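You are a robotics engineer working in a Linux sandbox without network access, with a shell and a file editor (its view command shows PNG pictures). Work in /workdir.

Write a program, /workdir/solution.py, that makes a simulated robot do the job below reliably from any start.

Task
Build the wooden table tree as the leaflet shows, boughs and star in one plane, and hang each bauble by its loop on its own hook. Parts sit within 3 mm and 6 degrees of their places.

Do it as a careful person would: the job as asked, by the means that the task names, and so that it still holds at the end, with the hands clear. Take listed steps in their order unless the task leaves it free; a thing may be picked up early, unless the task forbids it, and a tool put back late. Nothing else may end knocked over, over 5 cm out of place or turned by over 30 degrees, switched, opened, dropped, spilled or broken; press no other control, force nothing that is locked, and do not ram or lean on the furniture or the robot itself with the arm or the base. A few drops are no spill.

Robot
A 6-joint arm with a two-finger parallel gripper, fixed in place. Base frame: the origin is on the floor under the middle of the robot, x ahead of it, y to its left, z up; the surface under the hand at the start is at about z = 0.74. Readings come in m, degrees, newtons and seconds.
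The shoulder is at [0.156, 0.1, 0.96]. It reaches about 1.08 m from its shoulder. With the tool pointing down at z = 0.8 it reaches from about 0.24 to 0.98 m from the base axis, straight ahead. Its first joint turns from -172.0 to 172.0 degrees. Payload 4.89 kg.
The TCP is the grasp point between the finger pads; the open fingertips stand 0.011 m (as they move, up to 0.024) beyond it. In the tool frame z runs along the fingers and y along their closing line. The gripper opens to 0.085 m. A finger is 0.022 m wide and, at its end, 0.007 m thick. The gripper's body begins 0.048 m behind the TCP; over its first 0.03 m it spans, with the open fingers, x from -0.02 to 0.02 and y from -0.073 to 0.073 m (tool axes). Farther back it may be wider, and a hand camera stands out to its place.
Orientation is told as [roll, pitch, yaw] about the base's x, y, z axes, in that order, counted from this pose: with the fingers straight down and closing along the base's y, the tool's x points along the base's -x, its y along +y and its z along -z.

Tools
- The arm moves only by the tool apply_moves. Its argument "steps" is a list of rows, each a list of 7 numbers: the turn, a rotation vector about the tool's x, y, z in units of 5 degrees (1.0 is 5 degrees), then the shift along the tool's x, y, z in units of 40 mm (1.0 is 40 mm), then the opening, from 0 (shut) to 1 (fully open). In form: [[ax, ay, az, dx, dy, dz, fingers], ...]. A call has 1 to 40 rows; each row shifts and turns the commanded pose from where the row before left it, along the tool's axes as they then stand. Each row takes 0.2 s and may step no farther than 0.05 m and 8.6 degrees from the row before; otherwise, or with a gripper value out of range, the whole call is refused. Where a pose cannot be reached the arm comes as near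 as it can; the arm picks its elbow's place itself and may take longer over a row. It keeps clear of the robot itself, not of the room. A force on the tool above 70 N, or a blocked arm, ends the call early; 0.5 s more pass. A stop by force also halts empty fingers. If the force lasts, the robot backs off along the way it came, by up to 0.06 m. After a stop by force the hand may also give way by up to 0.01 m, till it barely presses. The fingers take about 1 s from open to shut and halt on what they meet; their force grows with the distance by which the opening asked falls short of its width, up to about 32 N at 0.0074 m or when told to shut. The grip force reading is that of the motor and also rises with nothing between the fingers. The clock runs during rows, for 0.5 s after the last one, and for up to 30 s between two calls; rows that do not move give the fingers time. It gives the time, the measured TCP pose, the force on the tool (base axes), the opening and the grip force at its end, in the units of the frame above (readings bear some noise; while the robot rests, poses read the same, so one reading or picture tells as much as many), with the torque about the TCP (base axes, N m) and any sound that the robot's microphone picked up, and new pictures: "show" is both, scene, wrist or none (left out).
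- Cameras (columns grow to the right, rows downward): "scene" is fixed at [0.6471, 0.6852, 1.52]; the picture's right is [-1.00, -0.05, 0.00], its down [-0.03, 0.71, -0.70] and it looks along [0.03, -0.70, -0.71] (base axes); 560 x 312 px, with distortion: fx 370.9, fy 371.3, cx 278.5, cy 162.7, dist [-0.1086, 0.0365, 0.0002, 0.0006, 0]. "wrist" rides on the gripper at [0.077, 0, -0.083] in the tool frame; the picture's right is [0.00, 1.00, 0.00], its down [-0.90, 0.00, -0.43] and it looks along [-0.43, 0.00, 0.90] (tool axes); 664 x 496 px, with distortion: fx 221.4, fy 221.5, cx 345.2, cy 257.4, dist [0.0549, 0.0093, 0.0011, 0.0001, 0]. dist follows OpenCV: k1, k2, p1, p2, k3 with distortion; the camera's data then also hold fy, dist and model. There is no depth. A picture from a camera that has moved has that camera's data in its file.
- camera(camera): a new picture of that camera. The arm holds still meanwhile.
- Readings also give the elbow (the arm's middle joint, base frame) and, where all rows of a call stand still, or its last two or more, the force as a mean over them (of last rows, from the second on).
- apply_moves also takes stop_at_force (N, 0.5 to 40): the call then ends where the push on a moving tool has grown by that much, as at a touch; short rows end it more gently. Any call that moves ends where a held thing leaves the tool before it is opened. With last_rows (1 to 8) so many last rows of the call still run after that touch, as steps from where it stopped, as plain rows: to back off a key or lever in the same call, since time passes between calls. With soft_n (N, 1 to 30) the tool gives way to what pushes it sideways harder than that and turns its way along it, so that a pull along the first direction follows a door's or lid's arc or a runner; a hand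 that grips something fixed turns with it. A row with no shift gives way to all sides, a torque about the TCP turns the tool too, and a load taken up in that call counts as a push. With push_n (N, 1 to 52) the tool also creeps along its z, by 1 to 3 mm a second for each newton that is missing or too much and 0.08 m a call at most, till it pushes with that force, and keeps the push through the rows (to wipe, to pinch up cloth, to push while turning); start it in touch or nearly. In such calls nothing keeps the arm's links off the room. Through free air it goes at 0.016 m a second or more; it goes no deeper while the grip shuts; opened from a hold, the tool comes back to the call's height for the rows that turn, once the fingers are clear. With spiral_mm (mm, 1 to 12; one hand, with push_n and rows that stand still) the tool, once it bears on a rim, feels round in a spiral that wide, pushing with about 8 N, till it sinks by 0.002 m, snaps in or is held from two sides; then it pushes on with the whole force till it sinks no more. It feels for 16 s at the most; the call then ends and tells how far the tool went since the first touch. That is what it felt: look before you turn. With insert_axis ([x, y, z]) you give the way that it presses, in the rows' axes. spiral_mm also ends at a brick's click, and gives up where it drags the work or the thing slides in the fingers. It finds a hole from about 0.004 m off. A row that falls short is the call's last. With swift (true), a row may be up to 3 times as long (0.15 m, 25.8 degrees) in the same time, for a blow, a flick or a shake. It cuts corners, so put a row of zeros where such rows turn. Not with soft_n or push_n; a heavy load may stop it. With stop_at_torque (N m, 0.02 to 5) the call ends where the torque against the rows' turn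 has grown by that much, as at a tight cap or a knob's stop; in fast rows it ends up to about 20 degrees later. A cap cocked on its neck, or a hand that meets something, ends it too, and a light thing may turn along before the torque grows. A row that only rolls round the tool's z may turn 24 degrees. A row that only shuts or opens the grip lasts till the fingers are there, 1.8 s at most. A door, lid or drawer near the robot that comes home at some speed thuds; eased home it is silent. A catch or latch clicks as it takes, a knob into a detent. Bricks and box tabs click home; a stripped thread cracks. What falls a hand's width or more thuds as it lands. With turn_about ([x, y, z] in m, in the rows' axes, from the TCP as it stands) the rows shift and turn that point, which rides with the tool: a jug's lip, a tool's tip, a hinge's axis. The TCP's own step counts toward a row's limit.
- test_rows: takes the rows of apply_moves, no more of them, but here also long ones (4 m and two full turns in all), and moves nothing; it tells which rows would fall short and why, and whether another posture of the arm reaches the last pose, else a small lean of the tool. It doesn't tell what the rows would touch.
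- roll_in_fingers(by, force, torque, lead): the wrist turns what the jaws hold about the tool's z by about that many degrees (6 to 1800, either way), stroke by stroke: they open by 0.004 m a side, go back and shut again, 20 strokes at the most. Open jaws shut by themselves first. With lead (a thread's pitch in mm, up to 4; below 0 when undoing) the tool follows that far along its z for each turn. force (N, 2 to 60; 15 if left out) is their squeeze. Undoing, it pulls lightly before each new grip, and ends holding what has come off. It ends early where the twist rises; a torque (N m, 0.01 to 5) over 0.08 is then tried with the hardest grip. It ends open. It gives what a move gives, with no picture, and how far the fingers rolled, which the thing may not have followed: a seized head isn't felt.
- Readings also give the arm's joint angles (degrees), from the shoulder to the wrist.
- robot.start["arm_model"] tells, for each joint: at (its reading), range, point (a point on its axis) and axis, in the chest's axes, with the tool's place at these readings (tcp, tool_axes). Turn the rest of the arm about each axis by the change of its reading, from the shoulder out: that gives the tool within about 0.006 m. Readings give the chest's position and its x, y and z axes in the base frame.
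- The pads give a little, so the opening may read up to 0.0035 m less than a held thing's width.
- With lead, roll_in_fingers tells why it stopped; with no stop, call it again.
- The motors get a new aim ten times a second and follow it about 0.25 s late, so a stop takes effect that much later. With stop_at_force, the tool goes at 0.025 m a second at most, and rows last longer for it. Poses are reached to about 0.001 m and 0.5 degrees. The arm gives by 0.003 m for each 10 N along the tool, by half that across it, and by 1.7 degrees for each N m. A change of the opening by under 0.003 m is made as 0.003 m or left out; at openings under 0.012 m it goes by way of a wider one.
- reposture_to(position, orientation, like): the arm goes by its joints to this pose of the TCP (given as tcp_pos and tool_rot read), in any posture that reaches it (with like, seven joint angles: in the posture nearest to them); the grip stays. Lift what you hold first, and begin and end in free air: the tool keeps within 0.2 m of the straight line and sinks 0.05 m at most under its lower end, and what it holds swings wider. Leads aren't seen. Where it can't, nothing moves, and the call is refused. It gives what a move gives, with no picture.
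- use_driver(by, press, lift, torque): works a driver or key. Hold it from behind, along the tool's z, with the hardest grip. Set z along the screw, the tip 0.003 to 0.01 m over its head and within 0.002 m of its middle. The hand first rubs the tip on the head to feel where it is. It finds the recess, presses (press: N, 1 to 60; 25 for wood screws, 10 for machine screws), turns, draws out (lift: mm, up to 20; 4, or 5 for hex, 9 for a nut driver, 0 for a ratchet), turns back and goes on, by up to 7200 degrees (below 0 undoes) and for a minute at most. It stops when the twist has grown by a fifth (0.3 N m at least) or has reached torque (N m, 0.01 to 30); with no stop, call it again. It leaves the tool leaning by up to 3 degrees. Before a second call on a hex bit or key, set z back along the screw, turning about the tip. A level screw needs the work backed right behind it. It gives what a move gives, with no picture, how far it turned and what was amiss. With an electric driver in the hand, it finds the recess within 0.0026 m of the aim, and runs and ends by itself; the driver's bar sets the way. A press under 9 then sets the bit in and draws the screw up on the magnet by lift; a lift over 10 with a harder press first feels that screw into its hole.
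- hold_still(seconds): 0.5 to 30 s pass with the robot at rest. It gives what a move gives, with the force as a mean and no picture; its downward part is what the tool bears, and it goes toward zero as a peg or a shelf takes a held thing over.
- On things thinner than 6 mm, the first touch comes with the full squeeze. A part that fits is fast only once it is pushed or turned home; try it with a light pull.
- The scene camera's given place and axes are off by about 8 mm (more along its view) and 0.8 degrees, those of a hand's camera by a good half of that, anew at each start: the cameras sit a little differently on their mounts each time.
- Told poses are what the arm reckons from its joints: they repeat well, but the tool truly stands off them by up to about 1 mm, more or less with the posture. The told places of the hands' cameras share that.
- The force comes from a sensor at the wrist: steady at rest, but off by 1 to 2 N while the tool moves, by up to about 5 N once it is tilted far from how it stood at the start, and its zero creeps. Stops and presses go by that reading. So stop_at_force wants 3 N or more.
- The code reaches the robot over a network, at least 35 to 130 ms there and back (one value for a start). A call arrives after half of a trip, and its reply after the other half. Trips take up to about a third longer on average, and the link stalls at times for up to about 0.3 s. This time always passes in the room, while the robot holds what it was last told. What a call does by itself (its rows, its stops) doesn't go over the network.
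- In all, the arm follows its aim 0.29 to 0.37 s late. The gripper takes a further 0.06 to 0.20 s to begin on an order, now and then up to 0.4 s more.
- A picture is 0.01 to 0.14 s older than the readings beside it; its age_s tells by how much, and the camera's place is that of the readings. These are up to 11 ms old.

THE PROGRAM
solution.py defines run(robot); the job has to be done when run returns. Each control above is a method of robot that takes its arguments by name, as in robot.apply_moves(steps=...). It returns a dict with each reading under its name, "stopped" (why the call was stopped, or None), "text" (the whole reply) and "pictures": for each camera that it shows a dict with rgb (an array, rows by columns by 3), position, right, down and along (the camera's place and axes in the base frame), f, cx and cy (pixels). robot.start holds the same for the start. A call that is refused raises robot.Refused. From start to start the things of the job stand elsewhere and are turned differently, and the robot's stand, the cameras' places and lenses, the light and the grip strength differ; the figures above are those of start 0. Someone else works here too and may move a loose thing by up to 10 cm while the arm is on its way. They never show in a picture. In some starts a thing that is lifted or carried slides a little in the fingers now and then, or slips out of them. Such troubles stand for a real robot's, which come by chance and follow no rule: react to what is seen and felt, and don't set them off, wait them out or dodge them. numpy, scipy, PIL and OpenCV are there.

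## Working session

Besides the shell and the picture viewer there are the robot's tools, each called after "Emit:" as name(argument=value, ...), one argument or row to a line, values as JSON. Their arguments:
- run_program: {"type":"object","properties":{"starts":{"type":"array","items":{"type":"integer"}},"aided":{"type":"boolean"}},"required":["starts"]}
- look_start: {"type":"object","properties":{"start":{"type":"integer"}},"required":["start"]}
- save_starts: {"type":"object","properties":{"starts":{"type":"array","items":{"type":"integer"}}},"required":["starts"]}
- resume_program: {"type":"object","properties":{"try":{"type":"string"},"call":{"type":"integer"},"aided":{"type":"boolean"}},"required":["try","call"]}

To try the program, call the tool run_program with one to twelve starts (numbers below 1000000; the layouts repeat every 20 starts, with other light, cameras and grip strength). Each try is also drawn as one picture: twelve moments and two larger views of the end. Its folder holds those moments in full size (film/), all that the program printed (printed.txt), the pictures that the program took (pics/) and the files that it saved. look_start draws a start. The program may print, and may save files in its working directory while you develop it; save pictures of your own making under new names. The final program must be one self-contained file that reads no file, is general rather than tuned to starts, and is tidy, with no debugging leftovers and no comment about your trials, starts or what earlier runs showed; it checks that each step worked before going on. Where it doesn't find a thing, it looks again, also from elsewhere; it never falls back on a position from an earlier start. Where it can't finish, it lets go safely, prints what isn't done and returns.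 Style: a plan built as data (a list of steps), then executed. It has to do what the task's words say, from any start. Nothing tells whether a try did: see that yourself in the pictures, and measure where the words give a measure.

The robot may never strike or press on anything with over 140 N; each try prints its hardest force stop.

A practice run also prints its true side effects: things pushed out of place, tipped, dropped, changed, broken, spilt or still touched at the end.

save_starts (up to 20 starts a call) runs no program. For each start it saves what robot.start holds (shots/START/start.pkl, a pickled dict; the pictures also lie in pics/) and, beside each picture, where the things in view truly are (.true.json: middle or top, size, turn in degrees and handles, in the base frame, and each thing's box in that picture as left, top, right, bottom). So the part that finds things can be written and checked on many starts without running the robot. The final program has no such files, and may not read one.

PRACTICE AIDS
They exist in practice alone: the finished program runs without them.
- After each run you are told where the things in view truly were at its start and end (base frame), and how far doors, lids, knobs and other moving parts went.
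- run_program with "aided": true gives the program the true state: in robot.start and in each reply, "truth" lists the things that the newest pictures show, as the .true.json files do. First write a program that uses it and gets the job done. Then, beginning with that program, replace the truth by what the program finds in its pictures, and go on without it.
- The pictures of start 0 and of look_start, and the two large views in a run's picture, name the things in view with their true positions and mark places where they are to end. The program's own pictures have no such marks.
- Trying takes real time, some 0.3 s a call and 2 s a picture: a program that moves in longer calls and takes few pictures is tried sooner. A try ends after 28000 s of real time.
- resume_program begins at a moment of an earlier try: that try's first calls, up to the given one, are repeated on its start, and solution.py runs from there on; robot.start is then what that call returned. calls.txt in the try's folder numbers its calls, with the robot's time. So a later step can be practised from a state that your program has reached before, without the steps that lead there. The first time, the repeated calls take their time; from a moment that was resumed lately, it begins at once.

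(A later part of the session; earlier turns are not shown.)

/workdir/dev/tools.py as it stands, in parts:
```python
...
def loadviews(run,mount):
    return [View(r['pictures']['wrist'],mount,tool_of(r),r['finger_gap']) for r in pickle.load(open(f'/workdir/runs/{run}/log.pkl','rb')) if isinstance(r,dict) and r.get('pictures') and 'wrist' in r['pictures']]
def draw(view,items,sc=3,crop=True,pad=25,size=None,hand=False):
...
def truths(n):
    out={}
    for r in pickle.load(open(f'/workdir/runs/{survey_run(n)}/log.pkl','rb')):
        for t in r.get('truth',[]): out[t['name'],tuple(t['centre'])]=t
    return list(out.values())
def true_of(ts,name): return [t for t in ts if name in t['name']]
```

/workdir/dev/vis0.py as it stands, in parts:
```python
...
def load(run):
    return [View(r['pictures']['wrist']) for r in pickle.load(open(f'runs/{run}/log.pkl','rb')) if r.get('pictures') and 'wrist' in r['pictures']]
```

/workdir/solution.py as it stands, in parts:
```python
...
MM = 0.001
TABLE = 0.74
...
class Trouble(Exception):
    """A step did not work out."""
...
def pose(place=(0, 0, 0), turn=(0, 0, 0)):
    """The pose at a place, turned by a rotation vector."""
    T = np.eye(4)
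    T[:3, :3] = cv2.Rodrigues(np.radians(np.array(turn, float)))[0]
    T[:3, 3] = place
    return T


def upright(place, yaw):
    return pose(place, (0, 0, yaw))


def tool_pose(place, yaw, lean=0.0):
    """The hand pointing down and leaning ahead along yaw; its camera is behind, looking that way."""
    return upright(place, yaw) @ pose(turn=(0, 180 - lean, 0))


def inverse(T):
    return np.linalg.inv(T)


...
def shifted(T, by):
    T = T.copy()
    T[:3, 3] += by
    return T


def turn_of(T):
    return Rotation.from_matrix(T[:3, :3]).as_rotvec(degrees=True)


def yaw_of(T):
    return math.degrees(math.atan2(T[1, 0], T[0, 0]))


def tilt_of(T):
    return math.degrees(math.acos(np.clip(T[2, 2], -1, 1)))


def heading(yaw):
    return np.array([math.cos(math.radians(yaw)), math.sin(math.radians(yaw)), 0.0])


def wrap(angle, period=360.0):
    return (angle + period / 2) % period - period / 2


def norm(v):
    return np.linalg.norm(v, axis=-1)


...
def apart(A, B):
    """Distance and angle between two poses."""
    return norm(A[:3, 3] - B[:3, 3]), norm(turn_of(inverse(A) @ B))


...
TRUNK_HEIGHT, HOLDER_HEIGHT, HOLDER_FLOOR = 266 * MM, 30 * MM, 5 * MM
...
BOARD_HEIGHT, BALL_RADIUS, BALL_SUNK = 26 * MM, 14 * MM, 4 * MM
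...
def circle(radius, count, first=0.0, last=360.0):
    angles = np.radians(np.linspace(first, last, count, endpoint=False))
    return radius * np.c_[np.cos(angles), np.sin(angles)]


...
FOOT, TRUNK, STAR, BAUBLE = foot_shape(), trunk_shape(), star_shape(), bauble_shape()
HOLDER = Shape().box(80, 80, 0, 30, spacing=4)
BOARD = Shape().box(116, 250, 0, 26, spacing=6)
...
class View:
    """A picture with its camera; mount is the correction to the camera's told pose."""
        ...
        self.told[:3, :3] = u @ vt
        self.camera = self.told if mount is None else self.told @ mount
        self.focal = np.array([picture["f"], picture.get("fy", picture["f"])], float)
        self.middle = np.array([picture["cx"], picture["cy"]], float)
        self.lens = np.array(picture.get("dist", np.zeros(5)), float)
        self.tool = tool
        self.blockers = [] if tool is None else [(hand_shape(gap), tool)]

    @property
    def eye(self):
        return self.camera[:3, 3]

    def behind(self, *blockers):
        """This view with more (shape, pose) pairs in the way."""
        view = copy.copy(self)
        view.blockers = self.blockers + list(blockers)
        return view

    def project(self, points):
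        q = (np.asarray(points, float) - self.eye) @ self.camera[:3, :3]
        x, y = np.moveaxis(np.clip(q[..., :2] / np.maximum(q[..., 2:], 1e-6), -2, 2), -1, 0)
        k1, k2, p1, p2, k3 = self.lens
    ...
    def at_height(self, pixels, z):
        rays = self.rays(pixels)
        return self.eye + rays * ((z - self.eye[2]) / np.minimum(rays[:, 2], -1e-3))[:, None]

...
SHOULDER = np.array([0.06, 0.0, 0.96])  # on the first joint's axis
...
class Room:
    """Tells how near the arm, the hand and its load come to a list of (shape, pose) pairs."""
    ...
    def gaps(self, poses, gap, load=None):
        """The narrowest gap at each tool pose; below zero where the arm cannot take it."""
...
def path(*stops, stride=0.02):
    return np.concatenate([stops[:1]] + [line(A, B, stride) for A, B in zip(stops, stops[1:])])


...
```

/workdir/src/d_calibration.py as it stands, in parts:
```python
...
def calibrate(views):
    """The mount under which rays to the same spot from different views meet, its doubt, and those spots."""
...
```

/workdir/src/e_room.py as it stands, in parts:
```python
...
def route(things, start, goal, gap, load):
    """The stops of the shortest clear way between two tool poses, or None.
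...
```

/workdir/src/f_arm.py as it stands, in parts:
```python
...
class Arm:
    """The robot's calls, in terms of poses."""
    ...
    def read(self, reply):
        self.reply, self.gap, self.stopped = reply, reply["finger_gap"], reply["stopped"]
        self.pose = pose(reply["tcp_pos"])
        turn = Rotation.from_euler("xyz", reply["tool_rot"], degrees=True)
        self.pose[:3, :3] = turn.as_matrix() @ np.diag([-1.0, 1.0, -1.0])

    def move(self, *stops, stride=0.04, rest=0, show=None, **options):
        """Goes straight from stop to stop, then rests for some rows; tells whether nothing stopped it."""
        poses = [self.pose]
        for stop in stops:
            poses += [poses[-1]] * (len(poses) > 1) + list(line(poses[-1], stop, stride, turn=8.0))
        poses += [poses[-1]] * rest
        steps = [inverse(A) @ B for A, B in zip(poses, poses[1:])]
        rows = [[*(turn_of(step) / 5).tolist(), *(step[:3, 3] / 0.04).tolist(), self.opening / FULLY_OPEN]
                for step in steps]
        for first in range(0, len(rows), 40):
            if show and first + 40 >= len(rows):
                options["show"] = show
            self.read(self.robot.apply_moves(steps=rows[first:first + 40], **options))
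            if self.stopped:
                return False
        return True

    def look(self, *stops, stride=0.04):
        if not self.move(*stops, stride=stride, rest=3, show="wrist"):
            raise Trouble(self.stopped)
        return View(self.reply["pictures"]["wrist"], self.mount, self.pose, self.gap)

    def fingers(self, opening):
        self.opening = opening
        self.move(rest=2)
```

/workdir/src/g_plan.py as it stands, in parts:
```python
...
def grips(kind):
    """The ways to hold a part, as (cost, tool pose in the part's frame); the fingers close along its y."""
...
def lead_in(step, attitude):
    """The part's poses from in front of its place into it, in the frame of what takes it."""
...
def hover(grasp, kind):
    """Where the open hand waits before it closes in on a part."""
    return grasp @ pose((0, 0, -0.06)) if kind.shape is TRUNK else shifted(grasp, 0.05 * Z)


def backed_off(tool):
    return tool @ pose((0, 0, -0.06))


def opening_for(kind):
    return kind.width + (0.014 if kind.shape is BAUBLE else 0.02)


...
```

View /workdir/v/a.png

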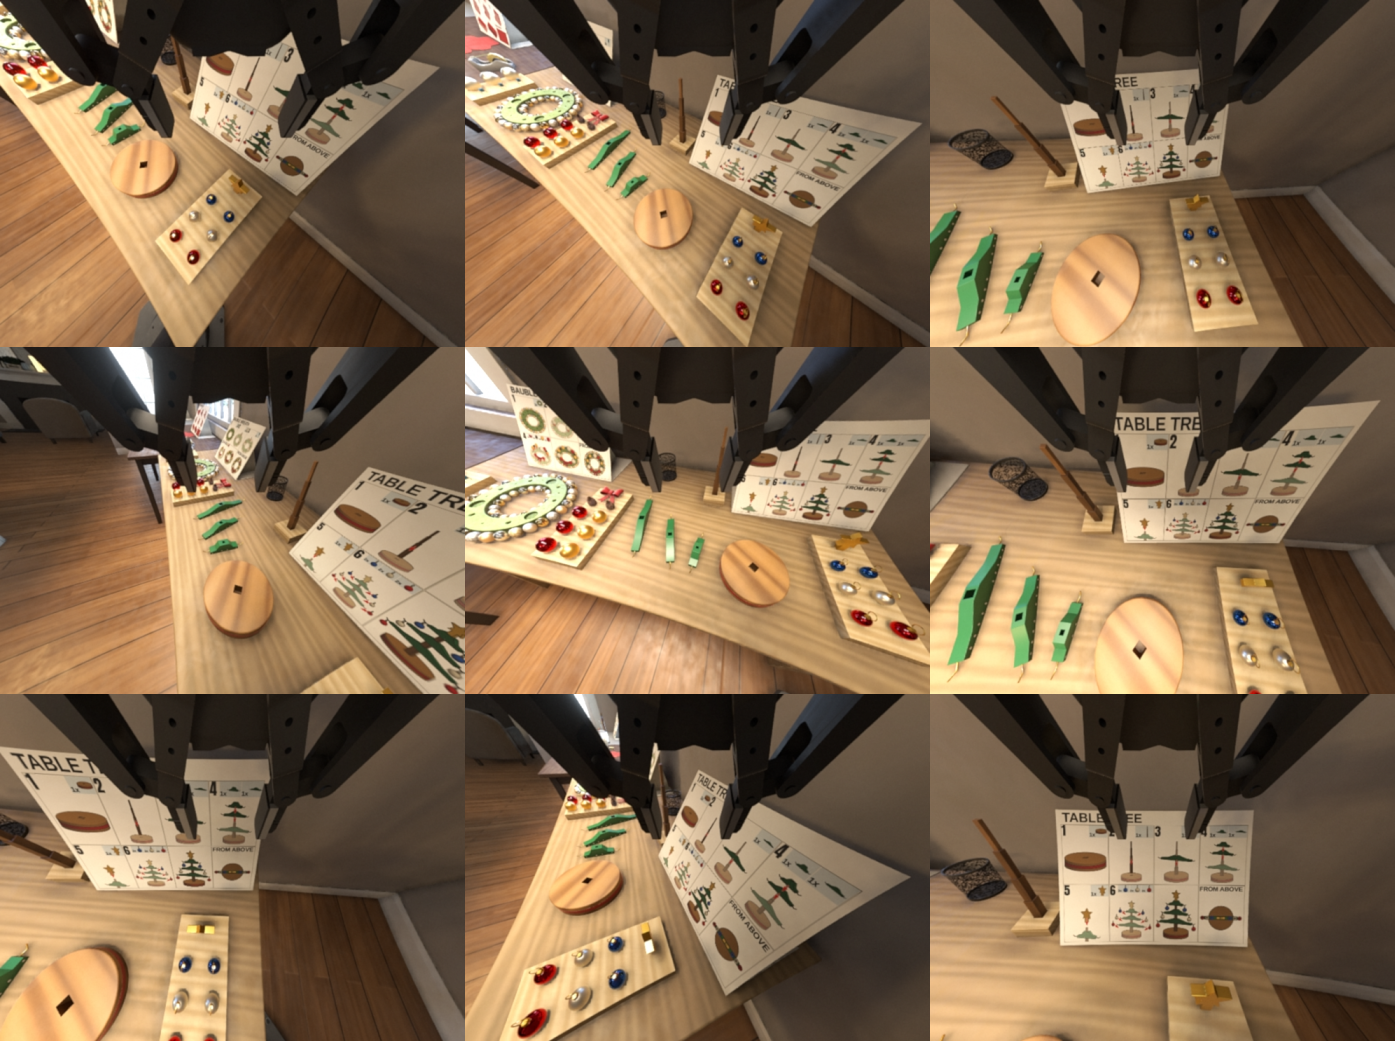

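```bash
cd /workdir && cat > src/h_job.py <<'E'


# ---------------------------------------------------------------- what is where

SEEN = 0.62  # the share of a thing's edges that the pictures must bear out
LOOKOUT = 1.15  # a height well above everything on the table
FOOT_VIEWS = ((-0.03, -0.14, 1.10, -50, 10), (-0.08, 0, 1.12, 25, 25), (0.03, 0.18, 1.12, -30, 15))
LEAFLET_VIEWS = ((-0.03, 0.13, 1.08, 0, 0), (-0.03, -0.13, 1.08, 0, 0), (-0.03, -0.12, 1.07, 65, 20), (-0.07, 0, 1.07, 0, 30),
                 (-0.03, 0.12, 1.07, -65, 20), (0, 0, 1.09, 100, -10), (0, 0, 1.09, -90, -10))  # ahead, left, z, yaw, lean


def bearing(place):
    return math.degrees(math.atan2(place[1] - SHOULDER[1], place[0] - SHOULDER[0]))


class Bench:
    """Keeps track of the things on the table and in the hand, and moves the hand among them."""

    def __init__(self, robot):
        self.arm = Arm(robot)
        self.things = {"table": (TABLETOP, pose((0, 0, TABLE)))}
        self.carriers = {}  # what each thing rests on
        self.load = None  # the shape in the hand, with its pose in the tool frame

    def where(self, name):
        return self.things[name][1]

    def put(self, name, T):
        """Notes a new pose for a thing, and takes along what rests on it."""
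        change = T @ inverse(self.where(name))
        self.things[name] = (self.things[name][0], T)
        for other in self.things:
            if self.carriers.get(other) == name:
                self.put(other, change @ self.where(other))

    def others(self, *names):
        return [thing for name, thing in self.things.items() if name not in names]

    def is_clear(self, *stops, margin=2 * MM):
        return Room(self.others()).gaps(path(*stops), self.arm.opening_now, self.load).min() > margin

    def way_to(self, goal):
        return route(self.others(), self.arm.pose, goal, self.arm.opening_now, self.load)

    def travel(self, goal):
        stops = self.way_to(goal)
        if stops is None:
            raise Trouble("there is no clear way")
        if not self.arm.move(*stops):
            raise Trouble(self.arm.stopped)

    def glances(self, middle, aside):
        """Goes to a pose and takes a picture from either side of it."""
        self.travel(middle)
        views = []
        for side in (aside, -aside):
            spots = [middle @ pose(side * share * Y) for share in (1, 0.6, 0.3)]
            views.append(self.arm.look(next((spot for spot in spots if self.is_clear(middle, spot)), middle), stride=0.03))
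        return views

    def views_from(self, frame, table):
        views = []
        for ahead, left, z, yaw, lean in table:
            stops = self.way_to(frame @ tool_pose((ahead, left, z - frame[2, 3]), yaw, lean))
            if stops:
                views.append(self.arm.look(*stops))
        return views

    def views_round(self, place, swings, distance=0.28):
        """Pictures of a place from as many of these sides as the arm can get to."""
        views = []
        for swing in swings:
            goals = (tool_pose(place, bearing(place) + swing, lean) @ pose((-0.05, 0, -distance - extra))
                     for extra in (0, 0.06) for lean in (25, 10, 40))
            stops = next(filter(None, map(self.way_to, goals)), None)
            if stops:
                views.append(self.arm.look(*stops))
        return views

    def screened(self, views, name):
        """The views with all but the named thing in the way."""
        return [view.behind(*self.others(name), *([(self.load[0], view.tool @ self.load[1])] if self.load else []))
                for view in views]

    def measure(self, name, views, slack, pivot=(0, 0, 0), turns=(0,)):
        """Fits a thing to the views near where it is thought to be; tells whether it is there."""
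        shape, T = self.things[name]
        views = self.screened(views, name)
        found = max((fit(shape, T @ pose(turn=turn * Z), views, slack, pivot=pivot) for turn in turns),
                    key=lambda candidate: candidate.support)
        if found.support > SEEN:
            self.put(name, found.pose)
        return found.support > SEEN

    def survey(self):
        """Finds the foot, checks the camera's mount on the leaflet's print, and finds the other things."""
        arm = self.arm
        scene = View(arm.reply["pictures"]["scene"])
        views = [View(arm.reply["pictures"]["wrist"], None, arm.pose, arm.gap)]
        arm.opening = 0.05
        arm.move(shifted(arm.pose, (LOOKOUT - arm.pose[2, 3]) * Z))
        for swing in (0, 25, -25, 50, -50, 80, -80):
            yaw = bearing(scene.at_height([scene.middle], TABLE)[0]) + swing
            views.append(arm.look(tool_pose((*(SHOULDER + 0.47 * heading(yaw))[:2], LOOKOUT), yaw, 10)))
            foot = find(KINDS["foot"], views[-1:], SHOULDER + 0.55 * heading(yaw), 0.45, TABLE)
            if foot is not None:
                break
        else:
            raise Trouble("the foot is nowhere to be seen")
        centre = foot[:3, 3]
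        overview = [views[-1]] + self.views_from(upright(centre, bearing(centre)), FOOT_VIEWS)
        views += overview[1:]
        for swings in ((), (-60, 0, 60), (-100, 100, 30)):
            views += self.views_round(centre, swings, 0.36)
            leaflet = find_leaflet(calibrate(views)[2], centre)
            if leaflet is not None:
                break
        else:
            raise Trouble("the leaflet is nowhere to be seen")
        self.things["leaflet"] = (LEAFLET, leaflet)
        views += self.views_from(leaflet @ pose(turn=90 * Z), LEAFLET_VIEWS)
        arm.mount, _, points = calibrate(views)
        for view in views:
            view.camera = view.told @ arm.mount
        self.things["leaflet"] = (LEAFLET, find_leaflet(points, centre))
        for name in ("foot", "trunk", *BOUGH_HALVES, "board"):
            if not self.recognise(name, overview, centre, 0.55):
                self.search(name, centre, 0.55)

    def recognise(self, name, views, around, reach):
        """Looks through the views for a thing, and notes it with all that comes with it."""
        if name == "board":
            T = find_board(views, around, reach)
        else:
            T = find(KINDS[name], views, around, reach, TABLE + HOLDER_FLOOR * (name == "trunk"), 8)
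        if T is None:
            return False
        self.things[name] = (BOARD if name == "board" else KINDS[name].shape, T)
        if name == "trunk":
            self.things["holder"] = (HOLDER, shifted(T, -HOLDER_FLOOR * Z))
        if name == "board":
            for colour, x, y in PACKING:
                part = "star" if colour == "gold" else f"{colour} bauble {1 + (x > 0)}"
                height = BOARD_HEIGHT + (BALL_RADIUS - BALL_SUNK) * (part != "star")
                self.things[part] = (KINDS[part].shape, T @ pose((x, y, height)))
                self.carriers[part] = "board"
        return True

    def search(self, name, around, reach):
        for swings in ((-45, 0, 45), (-90, 20, 90)):
            if self.recognise(name, self.views_round(around, swings), around, reach):
                return
        raise Trouble(f"the {name} is nowhere to be seen")


# ---------------------------------------------------------------- the job

STANDING = {FOOT: (4, 4, 0.5, 0, 0, 3), TRUNK: (4, 4, 0.3, 1, 1, 5), STAR: (5, 5, 0.4, 0.5, 0.5, 6), BAUBLE: (4, 4, 0.7, 4, 4, 15)}
PECKS = [(0, 0)] + [spot for radius, count in ((0.7, 6), (1.4, 10), (2.1, 14)) for spot in circle(radius * MM, count)]


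class Job(Bench):
    """Carries out the plan's steps."""

    def __init__(self, robot):
        super().__init__(robot)
        self.done = set()

    def stances(self, name, things):
        return [things[name][1] @ pose(turn=yaw * Z) for yaw in range(0, 360, KINDS[name].period)]

    def choose_plane(self):
        """Of the two planes that the square trunk allows, takes the one in which the rest is easier."""
        def cost(turn):
            things, total = dict(self.things), 0.0
            things["trunk"] = (TRUNK, self.where("trunk") @ pose(turn=turn * Z))
            for step in PLAN[1:]:
                way = best_way(step, things, self.stances(step.part, things), grips(KINDS[step.part]))
                total += 100 if way is None else way[0] ** 2
                things[step.part] = (KINDS[step.part].shape, things[step.onto][1] @ pose(step.place))
            return total
        self.put("trunk", self.where("trunk") @ pose(turn=min((0, 90), key=cost) * Z))

    def take(self, step):
        name, kind, arm = step.part, KINDS[step.part], self.arm
        slack = STANDING.get(kind.shape, (5, 5, 0.3, 0, 0, 5))
        arm.opening = opening_for(kind)
        for _ in range(5):
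            way = best_way(step, self.things, self.stances(name, self.things), grips(kind))
            if way is None:
                raise Trouble(f"the {name} cannot be reached")
            _, stances, grip, _ = way
            stance = min(stances, key=lambda T: abs(wrap(yaw_of(T) - bearing(T[:3, 3]))))
            self.put(name, stance)
            views = self.glances(hover(stance @ grip, kind), 0.035)
            if not self.measure(name, views, slack, turns=(0, 20, -20, 40, -40) if kind.shape is TRUNK else (0,)):
                self.search("board" if self.carriers.get(name) == "board" else name, stance[:3, 3], 0.15)
                continue
            distance, angle = apart(stance, self.where(name))
            if distance > 0.01 or angle > 12:
                continue
            grasp = upright(self.where(name)[:3, 3], yaw_of(self.where(name))) @ grip
            arm.move(hover(grasp, kind), stride=0.02)
            if arm.move(grasp, stride=0.005, stop_at_force=5):
                view = arm.look(grasp)
                if fit(kind.shape, self.where(name), self.screened([view], name), slack, (2, 2)).support > SEEN - 0.1:
                    self.measure(name, views + [view], slack)
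                    self.load = (kind.shape, inverse(arm.pose) @ self.where(name))
                    arm.fingers(0.0)
                    if abs(arm.gap - kind.width + 1.5 * MM) < 3 * MM:
                        del self.things[name]
                        arm.move(shifted(arm.pose, 0.05 * Z), stride=0.01)
                        return
                    self.load = None
                    arm.fingers(opening_for(kind))
            arm.move(hover(grasp, kind), stride=0.01)
        raise Trouble(f"the {name} would not be picked up")

    def check_load(self, name, views):
        """Measures how the part sits in the fingers."""
        shape, held = self.load
        view = views[-1].behind(*self.others())
        snug = fit(shape, view.tool @ held, [view], (1, 2, 1, 6, 6, 10) if shape is BAUBLE else (0.3, 2, 0.3, 2, 0.3, 2))
        loose = fit(shape, view.tool @ held, [view], (5, 2, 5, 3, 6, 3))
        found = loose if loose.support > snug.support + 0.05 else snug
        if found.support < SEEN - 0.15:
            raise Trouble(f"the {name} does not sit in the fingers as it should")
        self.load = (shape, inverse(view.tool) @ found.pose)

    def line_up(self, step):
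        """Brings the load in front of its place and measures both; gives the load's poses from there on."""
        for _ in range(4):
            way = best_way(step, self.things, None, [(0.0, inverse(self.load[1]))])
            if way is None:
                raise Trouble(f"the {step.part} cannot be brought to its place")
            before, stages = self.where(step.onto), lead_in(step, way[3])
            views = self.glances(before @ stages[0] @ inverse(self.load[1]), 0.05 if step.action == "seat" else 0.03)
            self.check_load(step.part, views)
            if step.onto == "foot":
                there = self.measure("foot", views, STANDING[FOOT])
                self.put("foot", fit(FOOT_HOLE, self.where("foot"), self.screened(views, "foot"), (1, 1, 0.5, 0, 0, 3), (3, 2, 2)).pose)
            elif step.onto == "trunk":
                there = self.measure("trunk", views, (3, 3, 0.3, 1, 1, 1), (0, 0, 0.03))
            else:
                there = self.measure(step.onto, views, (3, 3, 2, 1.5, 2, 2))
            if not there:
                self.search("foot", self.where("foot")[:3, 3], 0.15)
            elif apart(before, self.where(step.onto))[0] < 0.012:
                return [self.where(step.onto) @ stage for stage in stages]
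        raise Trouble(f"the {step.onto} would not stay in its place")

    def aim(self, T):
        """Brings the load to a pose, with its origin as exactly in place as the arm allows."""
        self.arm.move(T @ inverse(self.load[1]), stride=0.01, rest=1)
        for _ in range(5):
            miss = (T - self.arm.pose @ self.load[1])[:3, 3]
            if norm(miss[:2]) < 0.15 * MM:
                break
            self.arm.move(shifted(self.arm.pose, miss), rest=1)

    def sink(self, T, stride):
        """Moves the load on to a pose till it touches; gives the height at which it ends over that pose."""
        self.arm.move(T @ inverse(self.load[1]), stride=stride, stop_at_force=3.5)
        if self.arm.stopped and "force" not in self.arm.stopped and "touch" not in self.arm.stopped:
            raise Trouble(self.arm.stopped)
        return (inverse(T) @ self.arm.pose @ self.load[1])[2, 3]

    def seat(self, step):
        home = self.line_up(step)[-1]
        self.aim(home @ pose((step.rims[0] + 0.02 - step.place[2]) * Z))
        for rim in step.rims:
            mouth = home @ pose((rim - step.place[2]) * Z)
            if self.sink(mouth @ pose(3 * MM * Z), 0.005) > 3 * MM:
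                raise Trouble(f"the {step.part} caught on its way down")
            for x, y in PECKS:
                self.aim(mouth @ pose((x, y, 2.5 * MM)))
                if self.sink(mouth @ pose((x, y, -7 * MM)), 0.001) < 4 * MM:
                    home = home @ pose((x, y, 0))
                    break
            else:
                raise Trouble(f"the {step.part} does not go on")
        self.sink(home @ pose(4 * MM * Z), 0.004)
        if self.sink(home @ pose(-3 * MM * Z), 0.001) > 5 * MM:
            raise Trouble(f"the {step.part} sticks before it is home")

    def hang(self, step):
        stages = self.line_up(step)
        self.aim(stages[0])
        for stage in stages[1:]:
            self.sink(stage, 0.003)
            if self.arm.stopped and stage is not stages[-1]:
                raise Trouble(f"the {step.part} caught on its hook")

    def let_go(self, step):
        arm, (shape, held) = self.arm, self.load
        self.things[step.part], self.carriers[step.part] = (shape, arm.pose @ held), step.onto
        self.load = None
        arm.fingers(opening_for(KINDS[step.part]))
        view = arm.look(backed_off(arm.pose), stride=0.012)
        home = self.where(step.onto) @ pose(step.place)
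        if step.action == "hang":
            self.put(step.part, home)
        seen = self.measure(step.part, [view], (3, 3, 2, 8, 8, 15) if shape is BAUBLE else (1, 1, 1, 1, 1, 2))
        miss = (inverse(home) @ self.where(step.part))[:3, 3]
        if not seen or norm(miss) > (0.008 if shape is BAUBLE else 0.003):
            raise Trouble(f"the {step.part} is not in its place")

    def carry_out(self, step):
        if step is PLAN[1]:
            self.choose_plane()
        self.take(step)
        getattr(self, step.action)(step)
        self.let_go(step)
        self.done.add(step)


def run(robot):
    job = Job(robot)
    try:
        job.survey()
        for step in PLAN:
            job.carry_out(step)
    except (Trouble, robot.Refused) as trouble:
        print(f"Stopped: {trouble}")
    left = [step.part for step in PLAN if step not in job.done]
    print("Not done: " + ", ".join(left) if left else "The tree is built and its baubles hang.")
E
python3 - <<'E'
import re
p='/workdir/src/f_arm.py'; s=open(p).read()
s=s.replace('''    def move(self, *stops''','''    @property
    def opening_now(self):
        """The gap that the fingers have or are about to have."""
        return self.opening or self.gap

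    def move(self, *stops''')
open(p,'w').write(s)
E
cat > dev/harness.py <<'E'

import pickle as _pickle, time as _time, traceback as _tb
np.set_printoptions(precision=2,suppress=True,linewidth=200)
_trace=open('trace.txt','w')
def _t(*a): print(*a,file=_trace,flush=True)
def _sp(T): return f"{np.round(T[:3,3]*1000,2)} yaw {yaw_of(T):.2f} up {np.round(np.degrees(T[:2,2]),2)}"
class _Spy:
    def __init__(s,robot): s._r=robot; s.log=[dict(robot.start,call='start',n=0)]; s.start=robot.start; s.Refused=robot.Refused; s.n=0; s.seen={}; s.fits=[]
    def __getattr__(s,name):
        f=getattr(s._r,name)
        def call(**kw):
            r=f(**kw); s.n+=1
            s.log.append(dict(r,call=name,n=s.n,args={k:v for k,v in kw.items()}))
            opts={k:v for k,v in kw.items() if k!='steps'}
            if name=='apply_moves': _t(f"    #{s.n} t={r['time']} {len(kw['steps'])}r {opts or ''} {np.round(np.array(r['tcp_pos'])*1000,1)} F{r['contact_force']} gap {r['finger_gap']} {r['stopped'] or ''} {r.get('sound','')}")
            return r
        return call
_names={id(v):k for k,v in globals().items() if isinstance(v,Shape)}; _names.update({id(k.shape):n for n,k in KINDS.items() if 'bough' in n})
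_fit=fit; _depth=[0]
def fit(shape,T,views,slack,*a,**k):
    f=_fit(shape,T,views,slack,*a,**k)
    if not _depth[0]:
        D=inverse(T)@f.pose; _t(f"  fit{len(SPY.fits)} {_names.get(id(shape))} v{len(views)} sup {f.support:.2f} moved {D[:3,3]*1000} {turn_of(D)} doubt {f.doubt} -> {_sp(f.pose)}")
        SPY.fits.append(dict(shape=_names.get(id(shape)),T=T,slack=slack,a=a,k=k,pose=f.pose,support=f.support,views=[(v.n,v.camera,[(_names.get(id(s)),P) for s,P in v.blockers[1:]]) for v in views]))
    return f
_vi=View.__init__
def _vinit(self,*a,**k): _vi(self,*a,**k); self.n=SPY.n
View.__init__=_vinit
def _quiet(f):
    def g(*a,**k):
        _depth[0]+=1; t=_time.time()
        try: r=f(*a,**k)
        finally: _depth[0]-=1
        _t(f"  {f.__name__} {_names.get(id(getattr(a[0],'shape',None)),'')} {'None' if r is None else _sp(r) if isinstance(r,np.ndarray) else ''} {_time.time()-t:.1f}s"); return r
    return g
find,find_board,find_leaflet=_quiet(find),_quiet(find_board),_quiet(find_leaflet)
_bw=best_way
def best_way(step,things,stances,holds):
    t=_time.time(); r=_bw(step,things,stances,holds)
    _t(f"  way {step.part} {'None' if r is None else f'cost {r[0]:.2f} n{len(r[1])} lean {180-tilt_of(r[2]):.0f} grip {r[2][:3,3]*1000} att {turn_of(r[3])}'} {_time.time()-t:.1f}s"); return r
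def _traced(cls,name):
    f=getattr(cls,name)
    def g(self,*a,**k):
        _t(f"== {name} {getattr(a[0],'part',a[0] if isinstance(a[0],str) else '') if a else ''} after #{SPY.n}")
        try: return f(self,*a,**k)
        except Trouble as e: _t(f"!! {name}: {e}"); raise
    setattr(cls,name,g)
for _n in ('survey','take','seat','hang','let_go','search','recover','inspect','finish','put_back'):
    if hasattr(Job,_n): _traced(Job,_n)
_run=run
def run(robot):
    spy=_Spy(robot); globals()['SPY']=spy; t=_time.time()
    try: _run(spy)
    except Exception: _t(_tb.format_exc()); raise
    finally:
        _pickle.dump(spy.log,open('log.pkl','wb')); _pickle.dump(spy.fits,open('fits.pkl','wb')); _t(f'real {_time.time()-t:.0f}s cpu {_time.process_time():.0f}s')
E
cat > dev/db.sh <<'E'
#!/bin/bash
cd /workdir; cat src/*.py dev/harness.py > solution.py
E
chmod +x dev/db.sh; dev/db.sh
cat > dev/t18.py <<'E'
exec(open('dev/tools.py').read())
import time
for n in range(int(sys.argv[1]),20,2):
    V=survey(n); st=pickle.load(open(f'shots/{n}/start.pkl','rb')); sc=View(st['pictures']['scene']); yaw=bearing(sc.at_height([sc.middle],TABLE)[0]); t=time.time()
    f=find(KINDS['foot'],V[1:2],SHOULDER+0.55*heading(yaw),0.45,TABLE)
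    print(n,None if f is None else (f[:2,3]-true_of(truths(n),'foot')[0]['centre'][:2])*1000,round(time.time()-t,1))
E
(python3 dev/t18.py 0 & python3 dev/t18.py 1; wait) | sort -n
```

```text
0 [ 0.17 -3.8 ] 0.6
1 None 0.5
2 [ 4.89 -0.8 ] 0.2
3 [-4.71  0.16] 0.2
4 None 0.2
5 [-0.91  0.21] 0.2
6 [-4.78 -3.5 ] 0.2
7 [-5.09  6.64] 0.2
8 [ 4.66 -3.84] 0.2
9 [-8.37  4.21] 0.2
10 [-5.57  1.26] 0.2
11 [-1.41  3.52] 0.2
12 [1.01 2.44] 0.2
13 [-4.05 -1.87] 0.2
14 [ 3.75 -4.36] 0.2
15 [-2.75 -2.27] 0.2
16 [-2.24  1.38] 0.2
17 [-5.32 -1.43] 0.2
18 [-3.51  1.86] 0.2
19 [-1.35 -0.77] 0.2
```

Emit:
run_program(
  starts=[0],
  aided=true,
)

```text
start 0: the program ran to its end; ended at 623 s after 327 calls; force stops 0; side effects: none; picture: runs/010_start0/film.png
truly, at the start (base frame, m): round tree foot middle [0.592, 0.003, 0.758], turned 9.0 degrees; stepped tree trunk middle [0.887, -0.088, 0.878], turned -131.0 degrees; tree star middle [0.521, -0.253, 0.802], turned -133.0 degrees; long fir bough middle [0.908, 0.205, 0.757], turned 148.0 degrees; looped red bauble middle [0.413, -0.109, 0.785], turned -133.0 degrees; looped red bauble middle [0.372, -0.153, 0.785], turned -133.0 degrees; medium fir bough middle [0.799, 0.151, 0.757], turned -26.0 degrees; looped silver bauble middle [0.454, -0.148, 0.785], turned -133.0 degrees; looped silver bauble middle [0.413, -0.192, 0.785], turned -133.0 degrees; short fir bough middle [0.716, 0.101, 0.757], turned -49.0 degrees; looped blue bauble middle [0.495, -0.187, 0.785], turned -133.0 degrees; looped blue bauble middle [0.453, -0.23, 0.785], turned -133.0 degrees; dimpled bauble board middle [0.454, -0.19, 0.753], turned -133.0 degrees; tree leaflet middle [0.724, -0.321, 0.873], turned -131.0 degrees
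truly, at the end (base frame, m): round tree foot middle [0.592, 0.003, 0.758], turned 9.0 degrees; stepped tree trunk middle [0.592, 0.003, 0.879], turned -81.0 degrees; tree star middle [0.592, 0.003, 1.026], turned -81.0 degrees; long fir bough middle [0.592, 0.003, 0.845], turned -81.0 degrees; looped red bauble middle [0.574, 0.126, 0.81], turned 98.0 degrees; looped red bauble middle [0.611, -0.12, 0.81], turned -81.0 degrees; medium fir bough middle [0.592, 0.003, 0.909], turned -81.0 degrees; looped silver bauble middle [0.578, 0.094, 0.874], turned 99.0 degrees; looped silver bauble middle [0.606, -0.089, 0.874], turned -80.0 degrees; short fir bough middle [0.592, 0.003, 0.973], turned -81.0 degrees; looped blue bauble middle [0.583, 0.063, 0.938], turned 99.0 degrees; looped blue bauble middle [0.602, -0.057, 0.938], turned -81.0 degrees; dimpled bauble board middle [0.454, -0.189, 0.753], turned -133.0 degrees; tree leaflet middle [0.724, -0.321, 0.873], turned -131.0 degrees; trunk holder block middle [0.887, -0.088, 0.755], turned -131.0 degrees
The tree is built and its baubles hang.
```

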